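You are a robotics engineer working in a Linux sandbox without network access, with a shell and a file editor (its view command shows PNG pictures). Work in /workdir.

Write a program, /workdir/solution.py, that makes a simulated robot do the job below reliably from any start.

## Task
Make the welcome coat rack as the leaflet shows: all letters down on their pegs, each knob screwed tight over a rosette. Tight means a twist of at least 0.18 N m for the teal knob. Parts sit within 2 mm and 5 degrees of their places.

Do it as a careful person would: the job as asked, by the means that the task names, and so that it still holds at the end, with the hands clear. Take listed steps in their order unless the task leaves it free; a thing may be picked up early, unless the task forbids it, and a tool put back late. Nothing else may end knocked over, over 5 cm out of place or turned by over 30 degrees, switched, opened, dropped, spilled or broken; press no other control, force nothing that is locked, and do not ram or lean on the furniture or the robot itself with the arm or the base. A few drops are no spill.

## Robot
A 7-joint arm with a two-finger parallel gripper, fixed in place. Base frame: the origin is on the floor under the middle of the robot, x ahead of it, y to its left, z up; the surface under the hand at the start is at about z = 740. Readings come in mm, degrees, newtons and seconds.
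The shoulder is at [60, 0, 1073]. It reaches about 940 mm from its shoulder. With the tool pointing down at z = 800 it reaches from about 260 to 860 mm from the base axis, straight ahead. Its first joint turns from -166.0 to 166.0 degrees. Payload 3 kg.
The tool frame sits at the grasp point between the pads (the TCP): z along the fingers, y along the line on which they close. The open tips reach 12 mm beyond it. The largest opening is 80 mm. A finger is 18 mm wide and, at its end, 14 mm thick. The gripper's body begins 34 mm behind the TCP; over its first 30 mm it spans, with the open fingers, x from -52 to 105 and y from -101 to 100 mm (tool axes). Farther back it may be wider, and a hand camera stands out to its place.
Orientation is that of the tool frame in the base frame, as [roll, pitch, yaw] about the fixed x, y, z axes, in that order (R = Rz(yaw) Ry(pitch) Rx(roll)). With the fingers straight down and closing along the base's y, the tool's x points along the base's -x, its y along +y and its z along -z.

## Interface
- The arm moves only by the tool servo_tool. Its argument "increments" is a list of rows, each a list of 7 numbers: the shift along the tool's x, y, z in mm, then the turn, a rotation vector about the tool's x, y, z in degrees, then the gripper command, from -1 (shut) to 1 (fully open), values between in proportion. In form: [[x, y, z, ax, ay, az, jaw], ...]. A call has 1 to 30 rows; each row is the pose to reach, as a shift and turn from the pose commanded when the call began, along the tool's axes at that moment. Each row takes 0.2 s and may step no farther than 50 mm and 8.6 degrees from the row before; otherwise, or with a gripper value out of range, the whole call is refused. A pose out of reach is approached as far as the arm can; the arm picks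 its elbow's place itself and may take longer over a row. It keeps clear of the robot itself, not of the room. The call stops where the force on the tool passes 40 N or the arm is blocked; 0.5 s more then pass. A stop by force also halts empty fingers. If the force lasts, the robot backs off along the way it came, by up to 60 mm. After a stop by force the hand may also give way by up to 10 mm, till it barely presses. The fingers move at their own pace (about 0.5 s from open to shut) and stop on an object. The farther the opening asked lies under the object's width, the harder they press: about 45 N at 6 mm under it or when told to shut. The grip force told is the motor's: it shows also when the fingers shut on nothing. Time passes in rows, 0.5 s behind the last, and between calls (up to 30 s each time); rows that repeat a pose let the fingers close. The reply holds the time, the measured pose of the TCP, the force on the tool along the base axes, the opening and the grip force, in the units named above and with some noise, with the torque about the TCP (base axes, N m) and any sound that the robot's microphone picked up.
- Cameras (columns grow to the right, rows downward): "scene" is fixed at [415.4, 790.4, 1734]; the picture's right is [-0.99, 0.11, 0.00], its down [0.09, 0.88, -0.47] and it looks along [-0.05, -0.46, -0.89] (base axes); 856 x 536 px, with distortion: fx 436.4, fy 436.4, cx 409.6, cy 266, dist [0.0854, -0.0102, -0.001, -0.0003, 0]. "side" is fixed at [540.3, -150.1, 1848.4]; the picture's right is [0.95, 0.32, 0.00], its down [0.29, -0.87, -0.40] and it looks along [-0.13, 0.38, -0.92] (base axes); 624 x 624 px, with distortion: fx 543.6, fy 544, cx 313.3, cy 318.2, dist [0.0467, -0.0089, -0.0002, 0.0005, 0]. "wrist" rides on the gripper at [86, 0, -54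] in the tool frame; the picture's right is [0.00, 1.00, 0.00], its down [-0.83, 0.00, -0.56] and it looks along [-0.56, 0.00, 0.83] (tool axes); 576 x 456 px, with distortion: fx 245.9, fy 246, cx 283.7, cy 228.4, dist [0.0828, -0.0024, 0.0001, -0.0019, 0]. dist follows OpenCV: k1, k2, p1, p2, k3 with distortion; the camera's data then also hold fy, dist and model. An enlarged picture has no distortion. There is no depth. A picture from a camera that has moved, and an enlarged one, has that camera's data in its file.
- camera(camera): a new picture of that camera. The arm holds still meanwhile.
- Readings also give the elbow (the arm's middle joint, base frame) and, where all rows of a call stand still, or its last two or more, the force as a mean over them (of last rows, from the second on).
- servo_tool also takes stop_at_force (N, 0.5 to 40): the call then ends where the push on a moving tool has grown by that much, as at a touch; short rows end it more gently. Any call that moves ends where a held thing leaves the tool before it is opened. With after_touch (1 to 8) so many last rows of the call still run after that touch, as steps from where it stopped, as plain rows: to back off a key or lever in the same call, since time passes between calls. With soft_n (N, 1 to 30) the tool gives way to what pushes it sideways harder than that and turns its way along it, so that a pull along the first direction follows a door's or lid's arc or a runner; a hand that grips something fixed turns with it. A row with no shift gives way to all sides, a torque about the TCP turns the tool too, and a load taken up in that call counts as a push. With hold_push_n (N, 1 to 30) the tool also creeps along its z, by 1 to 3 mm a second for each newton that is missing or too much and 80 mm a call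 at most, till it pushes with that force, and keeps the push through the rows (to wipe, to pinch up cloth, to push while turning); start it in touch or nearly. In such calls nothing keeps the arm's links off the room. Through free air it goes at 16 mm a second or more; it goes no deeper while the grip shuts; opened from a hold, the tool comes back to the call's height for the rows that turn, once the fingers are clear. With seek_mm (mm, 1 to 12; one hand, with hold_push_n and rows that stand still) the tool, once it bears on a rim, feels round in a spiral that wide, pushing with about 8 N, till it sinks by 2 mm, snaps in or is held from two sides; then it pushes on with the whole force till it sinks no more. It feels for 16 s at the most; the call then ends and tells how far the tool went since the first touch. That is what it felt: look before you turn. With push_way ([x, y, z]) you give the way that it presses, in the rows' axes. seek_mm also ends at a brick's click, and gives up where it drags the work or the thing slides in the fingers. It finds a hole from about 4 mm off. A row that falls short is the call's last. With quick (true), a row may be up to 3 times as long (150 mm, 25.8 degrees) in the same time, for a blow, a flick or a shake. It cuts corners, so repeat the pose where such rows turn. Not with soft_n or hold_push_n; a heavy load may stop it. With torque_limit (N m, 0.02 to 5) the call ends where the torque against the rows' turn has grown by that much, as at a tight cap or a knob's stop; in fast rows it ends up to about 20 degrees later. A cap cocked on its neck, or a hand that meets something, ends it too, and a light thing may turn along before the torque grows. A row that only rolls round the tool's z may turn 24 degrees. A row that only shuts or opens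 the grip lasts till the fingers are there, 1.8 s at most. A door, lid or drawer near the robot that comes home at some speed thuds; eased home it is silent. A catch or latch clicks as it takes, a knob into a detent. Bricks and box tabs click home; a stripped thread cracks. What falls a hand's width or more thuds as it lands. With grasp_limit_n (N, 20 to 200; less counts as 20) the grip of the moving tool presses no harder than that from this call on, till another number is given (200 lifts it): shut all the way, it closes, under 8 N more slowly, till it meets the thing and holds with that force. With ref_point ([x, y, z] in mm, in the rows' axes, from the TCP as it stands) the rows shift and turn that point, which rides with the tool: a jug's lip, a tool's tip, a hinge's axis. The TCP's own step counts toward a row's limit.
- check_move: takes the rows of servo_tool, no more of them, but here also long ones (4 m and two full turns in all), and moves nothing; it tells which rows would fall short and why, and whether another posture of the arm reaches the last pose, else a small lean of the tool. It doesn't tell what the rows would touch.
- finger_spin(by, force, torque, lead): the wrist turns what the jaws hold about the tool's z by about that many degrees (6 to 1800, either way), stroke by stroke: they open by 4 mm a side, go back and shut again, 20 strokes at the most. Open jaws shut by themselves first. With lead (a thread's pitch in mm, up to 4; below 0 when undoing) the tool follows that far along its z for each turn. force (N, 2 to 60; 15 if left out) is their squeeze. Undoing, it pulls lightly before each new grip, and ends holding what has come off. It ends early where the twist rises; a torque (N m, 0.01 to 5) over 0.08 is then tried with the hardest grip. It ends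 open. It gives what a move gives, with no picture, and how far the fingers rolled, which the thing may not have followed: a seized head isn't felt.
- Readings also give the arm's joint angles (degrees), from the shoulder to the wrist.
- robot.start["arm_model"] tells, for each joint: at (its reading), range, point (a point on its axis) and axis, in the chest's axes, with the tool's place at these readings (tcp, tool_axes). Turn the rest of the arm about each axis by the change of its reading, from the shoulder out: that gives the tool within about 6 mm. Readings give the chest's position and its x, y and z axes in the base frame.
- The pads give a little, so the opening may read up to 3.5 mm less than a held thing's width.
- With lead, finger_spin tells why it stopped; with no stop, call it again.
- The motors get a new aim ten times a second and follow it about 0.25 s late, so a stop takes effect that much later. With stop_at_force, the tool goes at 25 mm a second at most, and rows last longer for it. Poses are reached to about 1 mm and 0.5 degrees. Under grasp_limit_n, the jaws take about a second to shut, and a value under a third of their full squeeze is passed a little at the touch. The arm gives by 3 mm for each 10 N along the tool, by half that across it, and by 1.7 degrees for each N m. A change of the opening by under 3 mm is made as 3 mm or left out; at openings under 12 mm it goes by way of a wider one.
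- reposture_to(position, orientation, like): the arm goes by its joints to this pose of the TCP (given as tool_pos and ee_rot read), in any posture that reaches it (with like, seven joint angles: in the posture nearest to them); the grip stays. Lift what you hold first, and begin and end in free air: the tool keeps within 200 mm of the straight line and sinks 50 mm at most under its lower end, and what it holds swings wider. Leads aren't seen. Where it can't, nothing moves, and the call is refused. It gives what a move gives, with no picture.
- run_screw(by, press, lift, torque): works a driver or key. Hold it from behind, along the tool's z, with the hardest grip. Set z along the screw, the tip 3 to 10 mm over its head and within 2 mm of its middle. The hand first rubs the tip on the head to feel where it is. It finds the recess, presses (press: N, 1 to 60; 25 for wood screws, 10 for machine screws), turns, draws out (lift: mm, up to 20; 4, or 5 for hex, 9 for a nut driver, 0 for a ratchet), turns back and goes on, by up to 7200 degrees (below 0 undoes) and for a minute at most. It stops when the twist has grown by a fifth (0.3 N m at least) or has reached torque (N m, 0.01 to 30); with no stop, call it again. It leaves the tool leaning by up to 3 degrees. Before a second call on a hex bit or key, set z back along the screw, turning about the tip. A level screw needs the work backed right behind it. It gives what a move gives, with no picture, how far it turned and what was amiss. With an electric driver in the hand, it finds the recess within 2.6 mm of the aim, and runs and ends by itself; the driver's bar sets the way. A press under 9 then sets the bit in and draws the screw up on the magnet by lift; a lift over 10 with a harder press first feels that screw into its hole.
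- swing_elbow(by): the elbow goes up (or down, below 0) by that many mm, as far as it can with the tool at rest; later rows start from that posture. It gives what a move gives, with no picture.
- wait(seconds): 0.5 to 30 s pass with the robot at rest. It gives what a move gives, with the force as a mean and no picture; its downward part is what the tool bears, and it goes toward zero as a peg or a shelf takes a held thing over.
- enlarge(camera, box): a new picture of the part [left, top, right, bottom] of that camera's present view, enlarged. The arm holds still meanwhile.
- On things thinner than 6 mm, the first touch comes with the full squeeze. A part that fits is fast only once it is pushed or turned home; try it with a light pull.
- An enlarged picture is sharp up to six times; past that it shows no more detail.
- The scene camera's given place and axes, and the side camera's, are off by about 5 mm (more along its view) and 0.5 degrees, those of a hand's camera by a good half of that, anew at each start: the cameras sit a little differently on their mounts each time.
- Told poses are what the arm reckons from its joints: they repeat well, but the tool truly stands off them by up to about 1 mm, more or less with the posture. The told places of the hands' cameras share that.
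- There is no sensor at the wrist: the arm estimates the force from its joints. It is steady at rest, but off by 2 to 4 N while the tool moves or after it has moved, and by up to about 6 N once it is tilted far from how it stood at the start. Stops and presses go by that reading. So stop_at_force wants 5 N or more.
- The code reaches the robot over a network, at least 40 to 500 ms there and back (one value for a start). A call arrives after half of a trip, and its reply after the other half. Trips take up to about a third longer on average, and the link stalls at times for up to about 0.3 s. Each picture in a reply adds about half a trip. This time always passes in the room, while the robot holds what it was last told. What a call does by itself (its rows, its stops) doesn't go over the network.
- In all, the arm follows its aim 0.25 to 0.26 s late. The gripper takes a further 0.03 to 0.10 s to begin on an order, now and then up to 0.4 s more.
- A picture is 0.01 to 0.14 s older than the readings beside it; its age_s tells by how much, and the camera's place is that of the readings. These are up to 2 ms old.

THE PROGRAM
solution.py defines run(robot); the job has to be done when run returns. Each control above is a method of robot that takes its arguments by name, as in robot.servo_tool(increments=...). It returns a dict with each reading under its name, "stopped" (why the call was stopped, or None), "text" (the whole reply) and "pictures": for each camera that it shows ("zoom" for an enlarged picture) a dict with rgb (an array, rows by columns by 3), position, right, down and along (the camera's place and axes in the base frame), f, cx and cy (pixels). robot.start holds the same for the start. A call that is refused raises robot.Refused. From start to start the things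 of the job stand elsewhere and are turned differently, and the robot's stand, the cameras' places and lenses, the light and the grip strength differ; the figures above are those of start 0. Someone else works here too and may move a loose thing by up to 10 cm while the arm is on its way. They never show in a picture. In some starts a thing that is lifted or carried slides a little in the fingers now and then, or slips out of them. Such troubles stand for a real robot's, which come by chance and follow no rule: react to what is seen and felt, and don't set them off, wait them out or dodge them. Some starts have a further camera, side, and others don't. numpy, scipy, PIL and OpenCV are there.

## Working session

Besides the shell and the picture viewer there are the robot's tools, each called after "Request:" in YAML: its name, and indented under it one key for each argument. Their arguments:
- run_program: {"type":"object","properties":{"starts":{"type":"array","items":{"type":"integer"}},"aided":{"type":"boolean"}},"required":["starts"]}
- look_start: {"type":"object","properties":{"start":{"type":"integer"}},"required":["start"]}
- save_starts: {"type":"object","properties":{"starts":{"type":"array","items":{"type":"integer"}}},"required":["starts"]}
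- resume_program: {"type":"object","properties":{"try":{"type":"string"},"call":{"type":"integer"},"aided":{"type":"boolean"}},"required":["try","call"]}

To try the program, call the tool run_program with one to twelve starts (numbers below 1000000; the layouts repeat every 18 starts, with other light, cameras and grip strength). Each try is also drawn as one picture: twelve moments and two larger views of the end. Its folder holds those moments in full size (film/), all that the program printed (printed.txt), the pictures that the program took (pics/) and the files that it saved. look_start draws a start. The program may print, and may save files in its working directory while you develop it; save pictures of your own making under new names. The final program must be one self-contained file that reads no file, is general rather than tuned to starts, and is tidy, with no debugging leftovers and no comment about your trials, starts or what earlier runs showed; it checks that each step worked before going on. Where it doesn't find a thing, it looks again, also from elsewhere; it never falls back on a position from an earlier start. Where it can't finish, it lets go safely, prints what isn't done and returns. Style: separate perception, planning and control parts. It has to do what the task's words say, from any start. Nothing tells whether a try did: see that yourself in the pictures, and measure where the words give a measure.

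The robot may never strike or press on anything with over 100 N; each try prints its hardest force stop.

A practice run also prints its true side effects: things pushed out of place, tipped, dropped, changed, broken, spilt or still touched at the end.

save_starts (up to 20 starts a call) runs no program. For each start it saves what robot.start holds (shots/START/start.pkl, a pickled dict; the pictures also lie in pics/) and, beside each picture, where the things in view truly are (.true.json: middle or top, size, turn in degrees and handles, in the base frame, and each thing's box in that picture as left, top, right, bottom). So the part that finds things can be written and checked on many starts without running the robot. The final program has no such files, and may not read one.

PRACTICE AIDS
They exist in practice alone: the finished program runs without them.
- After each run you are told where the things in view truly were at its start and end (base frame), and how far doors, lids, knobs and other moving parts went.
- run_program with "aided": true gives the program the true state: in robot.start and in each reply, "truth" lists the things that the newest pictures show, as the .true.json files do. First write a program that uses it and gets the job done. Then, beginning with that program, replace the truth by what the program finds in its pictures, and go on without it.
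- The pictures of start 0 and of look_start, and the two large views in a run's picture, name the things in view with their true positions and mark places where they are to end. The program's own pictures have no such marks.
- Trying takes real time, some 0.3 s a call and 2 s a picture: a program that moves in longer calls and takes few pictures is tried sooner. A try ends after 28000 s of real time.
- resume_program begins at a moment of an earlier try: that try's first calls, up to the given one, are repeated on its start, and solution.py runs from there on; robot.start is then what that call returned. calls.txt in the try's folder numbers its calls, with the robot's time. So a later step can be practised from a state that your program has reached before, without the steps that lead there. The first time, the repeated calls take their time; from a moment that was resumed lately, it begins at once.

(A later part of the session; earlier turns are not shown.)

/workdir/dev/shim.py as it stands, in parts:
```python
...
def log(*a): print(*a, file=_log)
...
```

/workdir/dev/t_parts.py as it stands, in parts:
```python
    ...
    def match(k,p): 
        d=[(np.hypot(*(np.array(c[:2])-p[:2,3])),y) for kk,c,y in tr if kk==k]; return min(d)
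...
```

View /workdir/runs/011_start14/film.png

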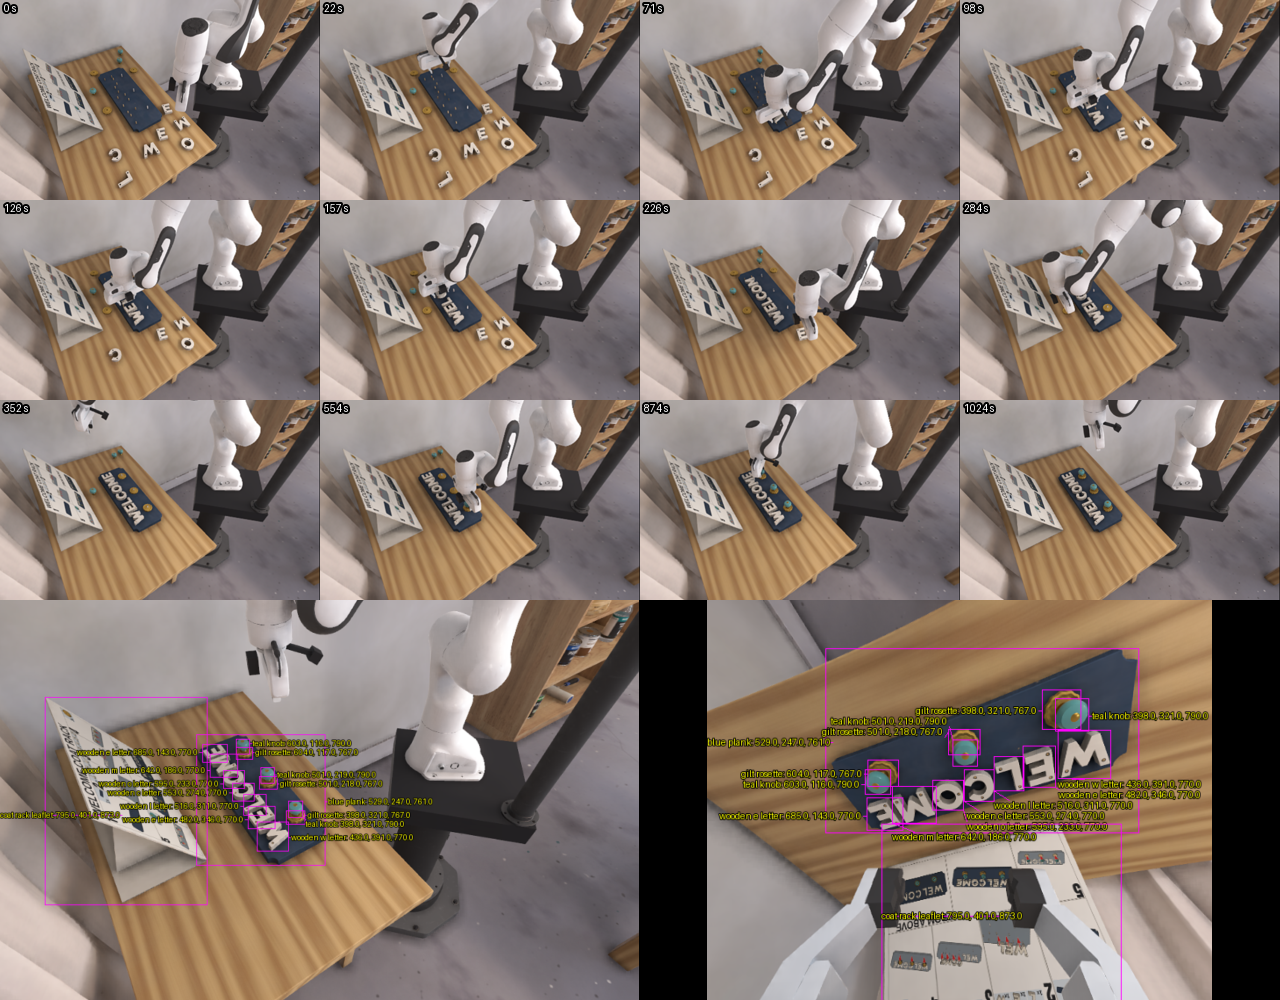

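```bash
cd /workdir; sed -n 1,95p runs/011_start14/log.txt | cut -c1-230
```

```text
>> prepare 
#1 t1.8 servo n6  [238.3, 421.6, 1045.2] [-179.9, 0.1, -180.0] F [1.0, -0.8, -1.0] gap 80.1 j [66, -14, 1, 138, 0, 56, 67]
#2 t4.6 servo n11  [208.0, 350.1, 1044.6] [180.0, 0.2, -112.9] F [0.3, 0.1, -0.4] gap 80.1 j [76, -28, -8, 151, -5, 57, 4]
#3 picture {'camera': 'wrist'}
#4 picture {'camera': 'scene'}
#5 t8.5 servo n9  [428.4, 166.2, 1045.8] [-180.0, 0.0, -155.8] F [-0.3, -0.2, 0.8] gap 80.1 j [50, -26, -25, 147, -12, 58, 10]
#6 picture {'camera': 'wrist'}
   fit plank 0.96/483 [-1.8   3.48  0.94 -0.61  0.    0.76] at [527.56 245.31 762.94]
#7 t10.8 servo n5  [514.5, 232.7, 940.6] [-179.8, -11.0, -135.2] F [0.9, 0.2, -0.6] gap 80.1 j [56, 10, -28, 126, 2, 56, -18]
#8 picture {'camera': 'wrist'}
#9 t12.4 servo n4  [496.2, 214.3, 851.2] [179.8, -28.7, -135.1] F [1.1, 0.2, -0.7] gap 80.1 j [55, 27, -28, 118, 4, 65, -20]
#10 picture {'camera': 'wrist'}
#11 t16.1 servo n15  [436.4, 310.5, 861.5] [179.8, -0.4, -45.3] F [0.9, -0.7, 0.5] gap 80.1 j [50, 12, -10, 140, 4, 29, -98]
#12 picture {'camera': 'wrist'}
#13 t22.2 servo n27  [591.9, 153.9, 859.7] [-179.2, -0.5, 134.8] F [0.4, -0.4, 0.2] gap 80.1 j [57, 27, -41, 125, 28, 39, 42]
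#14 picture {'camera': 'wrist'}
   fit plank 0.95/472 [ 0.85  0.77  1.62 -0.18 -0.05  0.06] at [528.71 245.27 764.55]
   fit plank 0.99/235 [ 1.08  2.19  1.71 -0.21 -0.12  0.08] at [529.89 246.11 764.62]
   fit plank 0.99/207 [ 3.05  3.12  2.66  0.07 -0.56  0.06] at [531.94 245.37 765.57]
   fit plank 0.98/203 [-1.76  4.1   2.67  0.1   0.49  0.01] at [529.24 249.47 765.57]
#15 t25.6 servo n12  [424.1, 169.5, 1044.3] [-179.9, 0.3, -155.1] F [-0.1, -0.3, -0.8] gap 80.1 j [67, -31, -40, 147, -22, 60, 18]
#16 picture {'camera': 'wrist'}
   fit plank 0.96/483 [ 0.51  6.08  0.32 -0.27 -0.22 -0.96] at [531.03 247.42 762.32]
#17 t28.6 servo n8  [233.6, 374.8, 1045.5] [-179.9, -0.3, -114.9] F [0.6, 0.7, -1.5] gap 80.1 j [93, -24, -26, 145, -12, 58, 10]
#18 picture {'camera': 'wrist'}
#19 t30.5 servo n6  [368.5, 508.7, 1044.2] [179.7, 0.3, -121.0] F [0.8, -1.3, -1.0] gap 80.1 j [89, 11, -32, 111, 7, 60, -5]
#20 picture {'camera': 'wrist'}
#21 t33.0 servo n9  [551.4, 295.9, 1046.1] [179.9, -0.3, -149.0] F [-0.3, -1.1, -0.3] gap 80.1 j [78, 9, -48, 115, 8, 60, -5]
#22 picture {'camera': 'wrist'}
#23 t35.3 servo n8  [736.0, 113.0, 1046.3] [-180.0, 0.1, -170.3] F [0.2, 0.7, 0.4] gap 80.1 j [47, 34, -49, 86, 26, 72, -15]
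#24 picture {'camera': 'wrist'}
#25 t37.2 servo n6  [615.3, -7.0, 1045.0] [180.0, 0.3, 179.0] F [0.1, -0.5, 0.9] gap 80.1 j [64, 6, -66, 119, 7, 58, -5]
#26 picture {'camera': 'wrist'}
   parts [('E', 302, 291), ('O', 181, 472), ('C', 478, 589), ('W', 337, 535), ('M', 218, 368), ('L', 409, 675), ('E', 301, 446), ('rosette', 562, 23), ('rosette', 604, 365), ('knob', 670, -33), ('rosette', 790, 104), ('knob', 695,
>> fill W (-168.5, 35.0, 0.0)
>> approach 
#27 t54.6 servo n15  [340.3, 478.9, 1044.6] [-179.6, -0.4, -153.9] F [-0.2, -0.6, 0.1] gap 68.1 j [86, 3, -27, 119, 2, 59, 32]
#28 t55.8 servo n3  [317.5, 524.2, 1045.0] [-179.6, -0.5, -149.7] F [0.6, -0.3, 0.8] gap 68.1 j [93, 9, -30, 112, 5, 61, 30]
#29 t58.8 servo n8  [318.4, 525.7, 796.7] [-179.9, -0.1, -149.7] F [-0.2, -1.3, 0.6] gap 68.1 j [85, 34, -20, 118, 22, 32, 19]
#30 picture {'camera': 'wrist'}
   fit W 0.82/227 [-0.06  0.45  0.08  0.   -0.06 -0.02] at [336.41 535.27 739.88]
>> carry_out W seat cost 3.2 from [318. 524. 755. 146.   0.  -0.] to [421. 407. 776.  87.   0.   0.] width 56
#31 t60.1 servo n3  [317.4, 525.2, 784.9] [-179.9, 0.0, -149.7] F [-1.3, -0.1, -0.7] gap 68.1 j [84, 36, -19, 118, 22, 30, 19]
#32 t62.5 servo n9 {'stop_at_force': 10.0} [317.3, 524.1, 755.4] [-179.5, -0.2, -149.7] F [0.0, 0.0, 0.2] gap 68.1 j [84, 40, -19, 116, 25, 28, 17]
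#33 t63.9 servo n3  [317.3, 524.1, 755.4] [-179.5, -0.2, -149.7] F [0.1, 0.0, 0.3] gap 55.5 j [84, 40, -19, 116, 25, 28, 17]
#34 t65.5 servo n5  [317.4, 523.1, 797.2] [-179.5, -0.2, -149.7] F [0.2, -0.3, -1.2] gap 55.5 j [86, 34, -21, 118, 22, 32, 19]
>> thread_on 
#35 t66.5 servo n2  [317.5, 523.1, 800.0] [-179.5, -0.2, -149.7] F [0.6, 0.5, -1.0] gap 55.5 j [86, 34, -21, 118, 22, 32, 19]
#36 t69.5 servo n12  [420.9, 407.5, 799.7] [-179.5, 0.2, 135.2] F [-0.5, 0.2, -1.5] gap 55.5 j [87, 34, -36, 125, 37, 33, 68]
#37 picture {'camera': 'wrist'}
   fit W 0.91/212 [-0.67  0.24 -0.11  0.03 -0.18 -0.14] at [437.39 391.52 784.51]
   fit plank 0.92/116 [ 0.76  0.14  0.8  -0.21  0.03 -0.08] at [531.66 246.99 763.12]
#38 t70.7 servo n2  [420.9, 406.6, 796.2] [-179.5, 0.1, 134.7] F [-0.2, -0.8, -0.3] gap 55.5 j [87, 34, -36, 125, 38, 32, 68]
#39 t71.9 servo n3  [420.9, 407.7, 794.5] [-179.5, 0.1, 134.8] F [0.7, -0.3, -0.5] gap 55.5 j [86, 35, -35, 125, 38, 32, 68]
#40 t73.1 servo n3  [421.2, 406.4, 796.0] [-179.0, -0.1, 134.7] F [1.2, -0.2, -0.1] gap 55.5 j [86, 34, -35, 125, 38, 33, 68]
#41 t74.2 servo n3  [421.3, 407.2, 794.8] [-179.3, -0.6, 135.2] F [0.7, -0.1, 0.2] gap 55.5 j [86, 34, -35, 125, 38, 32, 67]
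#42 t78.7 servo n21 {'stop_at_force': 10.0} [421.1, 406.9, 777.4] [-179.5, 0.1, 135.1] F [-0.5, -0.3, 1.2] gap 55.5 j [86, 37, -34, 124, 41, 31, 65] stopped in row 19: the force on the tool changed by as much as was asked; the com
#43 t79.9 servo n3  [421.1, 406.9, 777.4] [-179.5, 0.1, 135.1] F [-0.4, 0.1, 0.5] gap 68.4 j [86, 37, -34, 124, 41, 31, 65]
#44 t81.5 servo n5  [420.5, 406.7, 819.1] [-179.5, 0.1, 135.1] F [0.5, 0.3, 0.0] gap 68.4 j [89, 32, -39, 126, 36, 34, 69]
#45 picture {'camera': 'wrist'}
   fit plank 0.96/260 [-0.08 -0.07 -0.54 -0.03  0.07  0.06] at [531.55 246.99 762.58]
   fit W 0.82/227 [ 0.08  0.38 -0.2   0.06 -0.27  0.24] at [437.41 391.06 761.69]
>> fill E (-103.0, 35.0, 0.0)
>> approach 
#46 t84.7 servo n12  [305.6, 294.1, 819.0] [-179.4, -0.1, -150.9] F [0.0, -0.7, -1.3] gap 68.4 j [88, 8, -34, 158, 16, 16, 10]
#47 t85.7 servo n2  [305.7, 293.5, 796.5] [180.0, -0.1, -150.4] F [0.0, -0.5, 0.6] gap 68.4 j [81, 13, -25, 157, 27, 12, 1]
#48 picture {'camera': 'wrist'}
   fit E 0.84/196 [-0.24 -1.59  0.15 -0.01  0.03 -0.25] at [301.79 292.91 739.96]
>> carry_out E seat cost 3.1 from [305. 295. 755. 159.   0.  -0.] to [481. 347. 777. 275.  -1.  -0.] width 56
#49 t86.8 servo n2  [305.7, 295.4, 784.5] [-179.5, -0.2, -150.4] F [-0.2, 0.8, 0.6] gap 68.4 j [79, 16, -22, 156, 30, 11, -1]
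#50 t89.2 servo n9 {'stop_at_force': 10.0} [304.9, 294.7, 754.7] [-179.6, -0.2, -150.9] F [-0.3, 1.1, 1.0] gap 68.4 j [72, 22, -13, 153, 39, 7, -8]
#51 t90.6 servo n3  [305.1, 294.7, 755.2] [179.9, -0.5, -151.0] F [-0.1, 0.2, -1.1] gap 55.5 j [71, 22, -12, 153, 40, 8, -9]
#52 t92.2 servo n5  [304.8, 295.0, 797.6] [179.9, -0.5, -150.9] F [-1.6, -0.1, -1.4] gap 55.5 j [82, 13, -26, 157, 27, 13, 2]
>> thread_on 
#53 t93.3 servo n2  [304.7, 294.6, 815.0] [179.9, -0.5, -151.0] F [-0.2, 0.6, -0.4] gap 55.5 j [86, 9, -31, 158, 19, 16, 7]
#54 t97.9 servo n20  [480.8, 347.7, 816.1] [179.5, -0.8, -45.3] F [-0.8, 0.5, -1.7] gap 55.5 j [53, 26, -12, 127, 9, 29, -101]
#55 t98.9 servo n2  [480.8, 347.4, 800.7] [179.1, -0.5, -45.4] F [0.0, 0.9, -0.4] gap 55.5 j [52, 28, -11, 127, 10, 28, -102]
#56 picture {'camera': 'wrist'}
   fit E 0.92/195 [-0.19  0.41 -0.95 -0.24  0.36 -0.01] at [482.87 344.3  786.44]
   fit plank 1.00/91 [-0.88 -0.33 -0.14 -0.05  0.09  0.07] at [530.69 247.37 762.44]
#57 t100.1 servo n2  [480.9, 347.7, 794.2] [178.9, 0.2, -44.8] F [0.3, -1.4, 0.4] gap 55.5 j [51, 28, -10, 126, 11, 27, -103]
#58 t101.2 servo n3  [480.0, 347.4, 794.8] [179.3, -0.1, -45.4] F [0.2, 0.1, 0.5] gap 55.5 j [51, 28, -10, 127, 11, 26, -103]
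#59 t102.4 servo n3  [480.4, 348.0, 793.5] [179.3, -0.1, -45.4] F [-0.9, -0.3, -0.7] gap 55.5 j [51, 28, -10, 126, 11, 26, -103]
#60 t106.8 servo n21 {'stop_at_force': 10.0} [480.5, 348.6, 776.5] [179.8, -0.3, -44.9] F [-0.5, 0.0, 0.3] gap 55.5 j [50, 31, -9, 126, 11, 24, -103] stopped in row 19: the force on the tool changed by as much as was asked; the co
#61 t108.2 servo n3  [480.6, 348.6, 776.5] [179.4, 0.0, -44.9] F [-1.6, -1.1, 0.5] gap 68.4 j [50, 31, -9, 126, 11, 25, -103]
#62 t109.8 servo n5  [480.8, 347.6, 818.6] [179.3, -0.1, -44.9] F [0.6, 0.3, 0.1] gap 68.4 j [51, 25, -10, 127, 9, 29, -102]
#63 picture {'camera': 'wrist'}
   fit plank 0.99/106 [-0.1  -0.07  0.2  -0.12 -0.02  0.03] at [530.58 247.4  762.64]
   fit E 0.98/196 [-0.04  0.63  0.35  0.51  0.17  0.31] at [482.69 345.34 762.48]
>> fill L (-54.75, 35.0, 0.0)
>> approach 
#64 t112.8 servo n10  [400.5, 683.9, 820.4] [179.8, 0.0, -44.1] F [-0.5, -1.1, -0.5] gap 68.4 j [67, 58, -6, 66, 6, 57, -75]
#65 t113.7 servo n2  [401.3, 682.8, 796.9] [179.8, 0.0, -44.6] F [-0.1, -0.9, -0.9] gap 68.4 j [67, 60, -5, 65, 6, 55, -74]
#66 picture {'camera': 'wrist'}
   fit L 0.95/146 [-0.31  0.78  0.06  0.    0.02 -0.7 ] at [409.43 676.25 739.87]
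```

```bash
cd /workdir && ls runs/011_start14 | grep -v '^v0' ; du -sh runs; df -h /workdir | tail -1; awk '/fill knob/{c++} c==1' runs/011_start14/log.txt | cut -c1-260 | sed 's/the force on the tool changed by as much as was asked.*/TOUCH/' | grep -v picture | tail -42
```

```text
calls.txt
film
film.png
log.txt
pics
printed.txt
solution.py
780M	runs
/dev/vda        252G  2.3G   79G   3% /
#214 t347.3 servo n6  [368.6, 509.2, 1044.4] [180.0, 0.0, -121.3] F [-0.6, 0.2, -0.2] gap 48.3 j [78, 10, -21, 110, 4, 60, -3]
#216 t349.8 servo n9  [552.9, 297.3, 1045.5] [-179.7, -0.2, -148.7] F [0.6, -0.3, -0.4] gap 48.3 j [68, 8, -38, 114, 5, 60, -4]
#218 t352.3 servo n8  [735.9, 113.5, 1044.9] [179.8, -0.1, -170.4] F [-1.1, -0.7, 0.4] gap 48.3 j [41, 32, -40, 86, 21, 70, -12]
#220 t354.2 servo n6  [615.3, -5.8, 1044.4] [179.8, 0.2, 179.4] F [-0.8, 1.0, -0.3] gap 48.3 j [51, 4, -52, 119, 4, 58, -3]
   parts [('knob', 696, -127), ('knob', 722, -78), ('knob', 722, 265)]
>> approach 
#222 t370.8 servo n9  [723.5, 264.1, 1043.0] [-179.5, -0.2, -165.5] F [-0.6, 0.1, -1.2] gap 48.3 j [47, 37, -36, 76, 21, 74, -3]
#223 t372.8 servo n7  [721.9, 265.2, 809.6] [-179.5, -0.2, -165.5] F [0.5, 0.2, -0.6] gap 48.3 j [45, 54, -30, 84, 30, 51, -9]
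   fit knob 0.85/171 [-0.46  0.12  0.07 -0.    0.01 -0.  ] at [721.67 265.4  739.87]
>> carry_out knob seat cost 0.1 from [722. 266. 767. 173.   0.  -0.] to [400. 322. 799. 182.   0.  -0.] width 36.1
#225 t374.2 servo n3  [721.7, 266.3, 797.3] [-180.0, -0.2, -165.5] F [-0.2, 0.7, -0.2] gap 48.3 j [45, 55, -29, 84, 31, 50, -9]
#226 t376.5 servo n9 {'stop_at_force': 10.0} [721.3, 265.2, 767.0] [-179.7, 0.1, -165.5] F [-0.6, -0.9, -0.1] gap 48.3 j [44, 58, -28, 83, 32, 48, -9]
#227 t377.9 servo n3  [721.3, 265.1, 767.3] [-179.7, 0.1, -165.5] F [-0.1, 0.0, -0.1] gap 34.5 j [44, 58, -28, 83, 32, 48, -9]
#228 t379.5 servo n5  [721.7, 265.7, 810.1] [-179.7, 0.1, -165.5] F [0.3, 0.2, -0.1] gap 34.5 j [45, 53, -29, 84, 30, 50, -8]
>> thread_on 
#229 t380.5 servo n2  [721.7, 265.2, 829.1] [-179.7, 0.1, -165.5] F [-0.7, 1.2, -0.1] gap 34.5 j [46, 51, -31, 85, 30, 52, -8]
#230 t383.1 servo n10  [399.8, 321.3, 829.7] [-179.8, -0.4, -135.2] F [-0.4, -0.4, 0.7] gap 34.5 j [77, 17, -30, 143, 20, 25, -16]
   fit knob 0.89/163 [ 0.65 -0.03 -0.5  -0.41 -0.13 -0.02] at [399.23 321.33 802.77]
   fit plank 0.99/82 [-0.68 -0.16  0.17 -0.05  0.25  0.11] at [530.54 248.23 762.17]
#232 t384.6 servo n4  [399.4, 321.4, 812.7] [-179.5, -0.1, -134.7] F [-0.2, 0.3, 0.3] gap 34.5 j [75, 19, -28, 142, 23, 22, -18]
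#233 t387.4 servo n12 {'stop_at_force': 10.0} [399.4, 321.3, 805.3] [-179.6, -0.1, -135.2] F [-0.5, -0.5, 0.5] gap 34.5 j [74, 21, -26, 142, 24, 21, -19] stopped in row 11: TOUCH
>> screw_tight 
#234 t438.8 finge n0 {'by': 720, 'lead': 1.0, 'torque': 0.26} [399.1, 321.1, 802.6] [-179.0, 0.0, -135.6] F [0.5, -0.8, -0.8] gap 53.7 j [45, 18, -2, 143, -2, 19, 1] fingers rolled: 720.0 strokes: 6
#235 t439.8 servo n2  [399.0, 321.9, 802.6] [179.9, 0.1, -135.7] F [0.8, 0.0, -0.4] gap 53.7 j [44, 18, 0, 143, 0, 19, -1]
#236 t441.0 servo n3  [399.0, 321.9, 802.4] [179.9, 0.1, -135.6] F [-0.5, -0.5, -0.9] gap 53.7 j [44, 18, 0, 143, 0, 18, -1]
#237 t442.2 servo n3  [399.1, 321.4, 803.0] [-179.6, -0.1, -135.6] F [0.5, -0.4, -0.1] gap 53.7 j [44, 18, -1, 143, 0, 19, 0]
#238 t496.0 finge n0 {'by': 720, 'lead': 1.0, 'torque': 0.26} [398.9, 321.1, 802.3] [-179.0, -0.9, -136.4] F [-0.1, 0.3, 0.4] gap 54.0 j [43, 18, 0, 142, -3, 20, 3] fingers rolled: 720.0 strokes: 6
#239 t497.0 servo n2  [399.5, 321.7, 802.3] [-179.9, 0.0, -136.3] F [-0.6, 0.7, 1.0] gap 54.0 j [42, 18, 1, 143, -2, 19, 1]
#240 t498.2 servo n3  [398.3, 321.5, 802.3] [-179.9, 0.0, -136.4] F [0.1, 0.4, 1.0] gap 54.0 j [42, 18, 1, 143, -2, 19, 1]
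#241 t499.3 servo n3  [399.0, 322.0, 802.0] [179.7, 0.3, -136.4] F [-0.4, -0.1, 0.4] gap 54.0 j [41, 18, 2, 143, -1, 18, 0]
#242 t500.5 servo n3  [398.9, 321.3, 802.3] [-179.9, 0.0, -136.3] F [0.3, 0.3, -1.1] gap 54.0 j [42, 18, 1, 143, -2, 19, 1]
#243 t553.5 finge n0 {'by': 720, 'lead': 1.0, 'torque': 0.26} [398.8, 320.4, 802.1] [179.7, -0.6, -137.2] F [-0.1, 0.5, 0.0] gap 53.7 j [43, 18, 0, 143, 1, 20, 0] fingers rolled: 720.0 strokes: 6
#244 t554.5 servo n2  [399.4, 322.3, 802.1] [-179.9, 0.1, -137.2] F [1.3, -0.4, 0.2] gap 53.7 j [44, 18, 0, 143, 0, 19, 1]
#245 t555.7 servo n3  [398.8, 321.2, 801.5] [-179.9, 0.1, -137.2] F [-0.4, -0.4, 0.4] gap 53.7 j [44, 18, 0, 143, 0, 18, 1]
#246 t556.9 servo n3  [398.6, 321.1, 802.2] [-179.9, 0.1, -137.2] F [0.0, 0.5, -1.2] gap 53.7 j [44, 18, 0, 143, 0, 18, 1]
#247 t558.0 servo n3  [399.4, 322.3, 802.0] [179.8, -0.3, -137.2] F [0.6, 0.3, -0.4] gap 53.7 j [43, 19, 0, 142, 0, 19, 0]
#248 t570.7 finge n0 {'by': 720, 'lead': 1.0, 'torque': 0.26} [399.9, 322.3, 801.9] [179.9, -0.3, -139.8] F [-0.7, -0.7, -0.1] gap 54.0 j [44, 19, 0, 142, 1, 19, 3] fingers rolled: 1.0 strokes: 2 stopped: the twist at the wrist rose to the torque asked for
#249 t583.3 finge n0 {'by': 90, 'lead': 1.0, 'torque': 0.26} [400.3, 322.5, 802.0] [179.9, -0.2, -141.5] F [0.7, 1.1, -0.7] gap 54.0 j [44, 19, 0, 142, 1, 19, 4] fingers rolled: 2.0 strokes: 2 stopped: the twist at the wrist rose to the torque asked for
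#250 t584.5 servo n3  [400.3, 322.5, 802.0] [179.9, -0.2, -141.5] F [0.7, 1.1, -0.7] gap 48.0 j [44, 19, 0, 142, 1, 19, 4]
#251 t586.1 servo n5  [399.8, 322.1, 844.3] [179.9, -0.2, -141.5] F [0.9, 1.0, -1.1] gap 48.0 j [44, 12, 0, 144, 0, 25, 5]
   fit plank 0.99/86 [-0.46 -0.56  0.04  0.04 -0.06  0.15] at [529.83 248.16 762.22]
   fit knob 0.89/171 [-0.06 -0.24 -0.1   0.15 -0.1   0.02] at [397.89 320.91 772.41]
```

```bash
cd /workdir && cat > dev/dig.py <<'EOF'
import sys,re,collections
for f in sys.argv[1:]:
    L=open(f+'/log.txt').read().split('\n'); sup=collections.defaultdict(list); phase=''; out=[]
    for l in L:
        m=re.match(r'>> (\w+)',l)
        if m: phase=m[1]
        if l.startswith('>> carry_out') and ' seat ' not in l: out.append(l[13:])
        m=re.match(r'   fit (\w+) ([\d.]+)/(\d+)',l)
        if m and not (phase=='approach' and m[1] in('O','rosette')): sup[(phase[:4],m[1] if m[1] in('plank','knob','rosette') else 'let')].append(float(m[2]))
        if l.startswith('!!'): out.append(l)
        if 'finge' in l and l.startswith('#'): out.append(re.sub(r'.*?finge n0 \{.*?(\d+).*torque\': ([\d.]+)\} \[.*?, .*?, (.*?)\].*rolled: ([\d.]+).*?(stopped|$).*',r'   spin \1 \2 z\3 r\4 \5',l))
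    print(f,'thread tries',sum('25.0}' in l for l in L),{f'{k[0]}:{k[1]}':min(v) for k,v in sup.items()})
    s=''
    for o in out: s+=o[7:]+';' if o.startswith('   spin') else '\n  '+o+'\n  '
    print('  '+re.sub(r'\n\s*\n','\n',s))
EOF
python3 dev/dig.py runs/011_start14 runs/011_start0
```

```text
runs/011_start14 thread tries 0 {'prep:plank': 0.95, 'appr:let': 0.77, 'thre:let': 0.82, 'thre:plank': 0.92, 'thre:rosette': 0.79, 'appr:knob': 0.06, 'reco:plank': 0.81, 'thre:knob': 0.89, 'scre:plank': 0.99, 'scre:knob': 0.89}
  
  !! SETBACK the knob is not where it was
   720 0.26 z802.6 r720.0 ; 720 0.26 z802.3 r720.0 ; 720 0.26 z802.1 r720.0 ; 720 0.26 z801.9 r1.0 stopped; 90 0.26 z802.0 r2.0 stopped; 720 0.26 z803.7 r720.0 ; 720 0.26 z801.2 r720.0 ; 720 0.26 z799.2 r720.0 ; 720 0.26 z799.1 r2.0 stopped; 90 0.26 z798.8 r1.0 stopped; 720 0.26 z803.8 r720.0 ; 720 0.26 z802.0 r720.0 ; 720 0.26 z801.6 r720.0 ; 720 0.26 z801.9 r1.0 stopped; 90 0.26 z801.8 r1.0 stopped;
runs/011_start0 thread tries 0 {'prep:plank': 0.95, 'appr:let': 0.84, 'thre:let': 0.86, 'thre:plank': 0.94, 'lay_:let': 0.69, 'thre:rosette': 0.81, 'appr:knob': 0.8, 'thre:knob': 0.89, 'scre:plank': 1.0, 'scre:knob': 0.93, 'lay_:knob': 0.8}
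  
  M RELOC cost 5.4 from [450. 725. 756. 143.   0.  22.] to [425. 669. 756. 144.   0.  22.] width 60.1
   720 0.26 z802.9 r720.0 ; 720 0.26 z802.4 r720.0 ; 720 0.26 z801.7 r720.0 ; 720 0.26 z802.0 r1.0 stopped; 90 0.26 z801.9 r0.0 stopped;
  knob RELOC cost 4.0 from [881.  39. 766. 323.  -0. -22.] to [824.  59. 766. 321.   0. -22.] width 36.1
   720 0.26 z803.0 r720.0 ; 720 0.26 z800.8 r720.0 ; 720 0.26 z798.0 r720.0 ; 720 0.26 z798.6 r1.0 stopped; 90 0.26 z798.5 r10.0 stopped;
  knob RELOC cost 4.0 from [876. -36. 766. 138.   0.  22.] to [821.  -7. 766. 136.  -0.  22.] width 36.1
   720 0.26 z803.2 r720.0 ; 720 0.26 z801.2 r720.0 ; 720 0.26 z799.1 r720.0 ; 720 0.26 z798.8 r1.0 stopped; 90 0.26 z798.8 r1.0 stopped;
```

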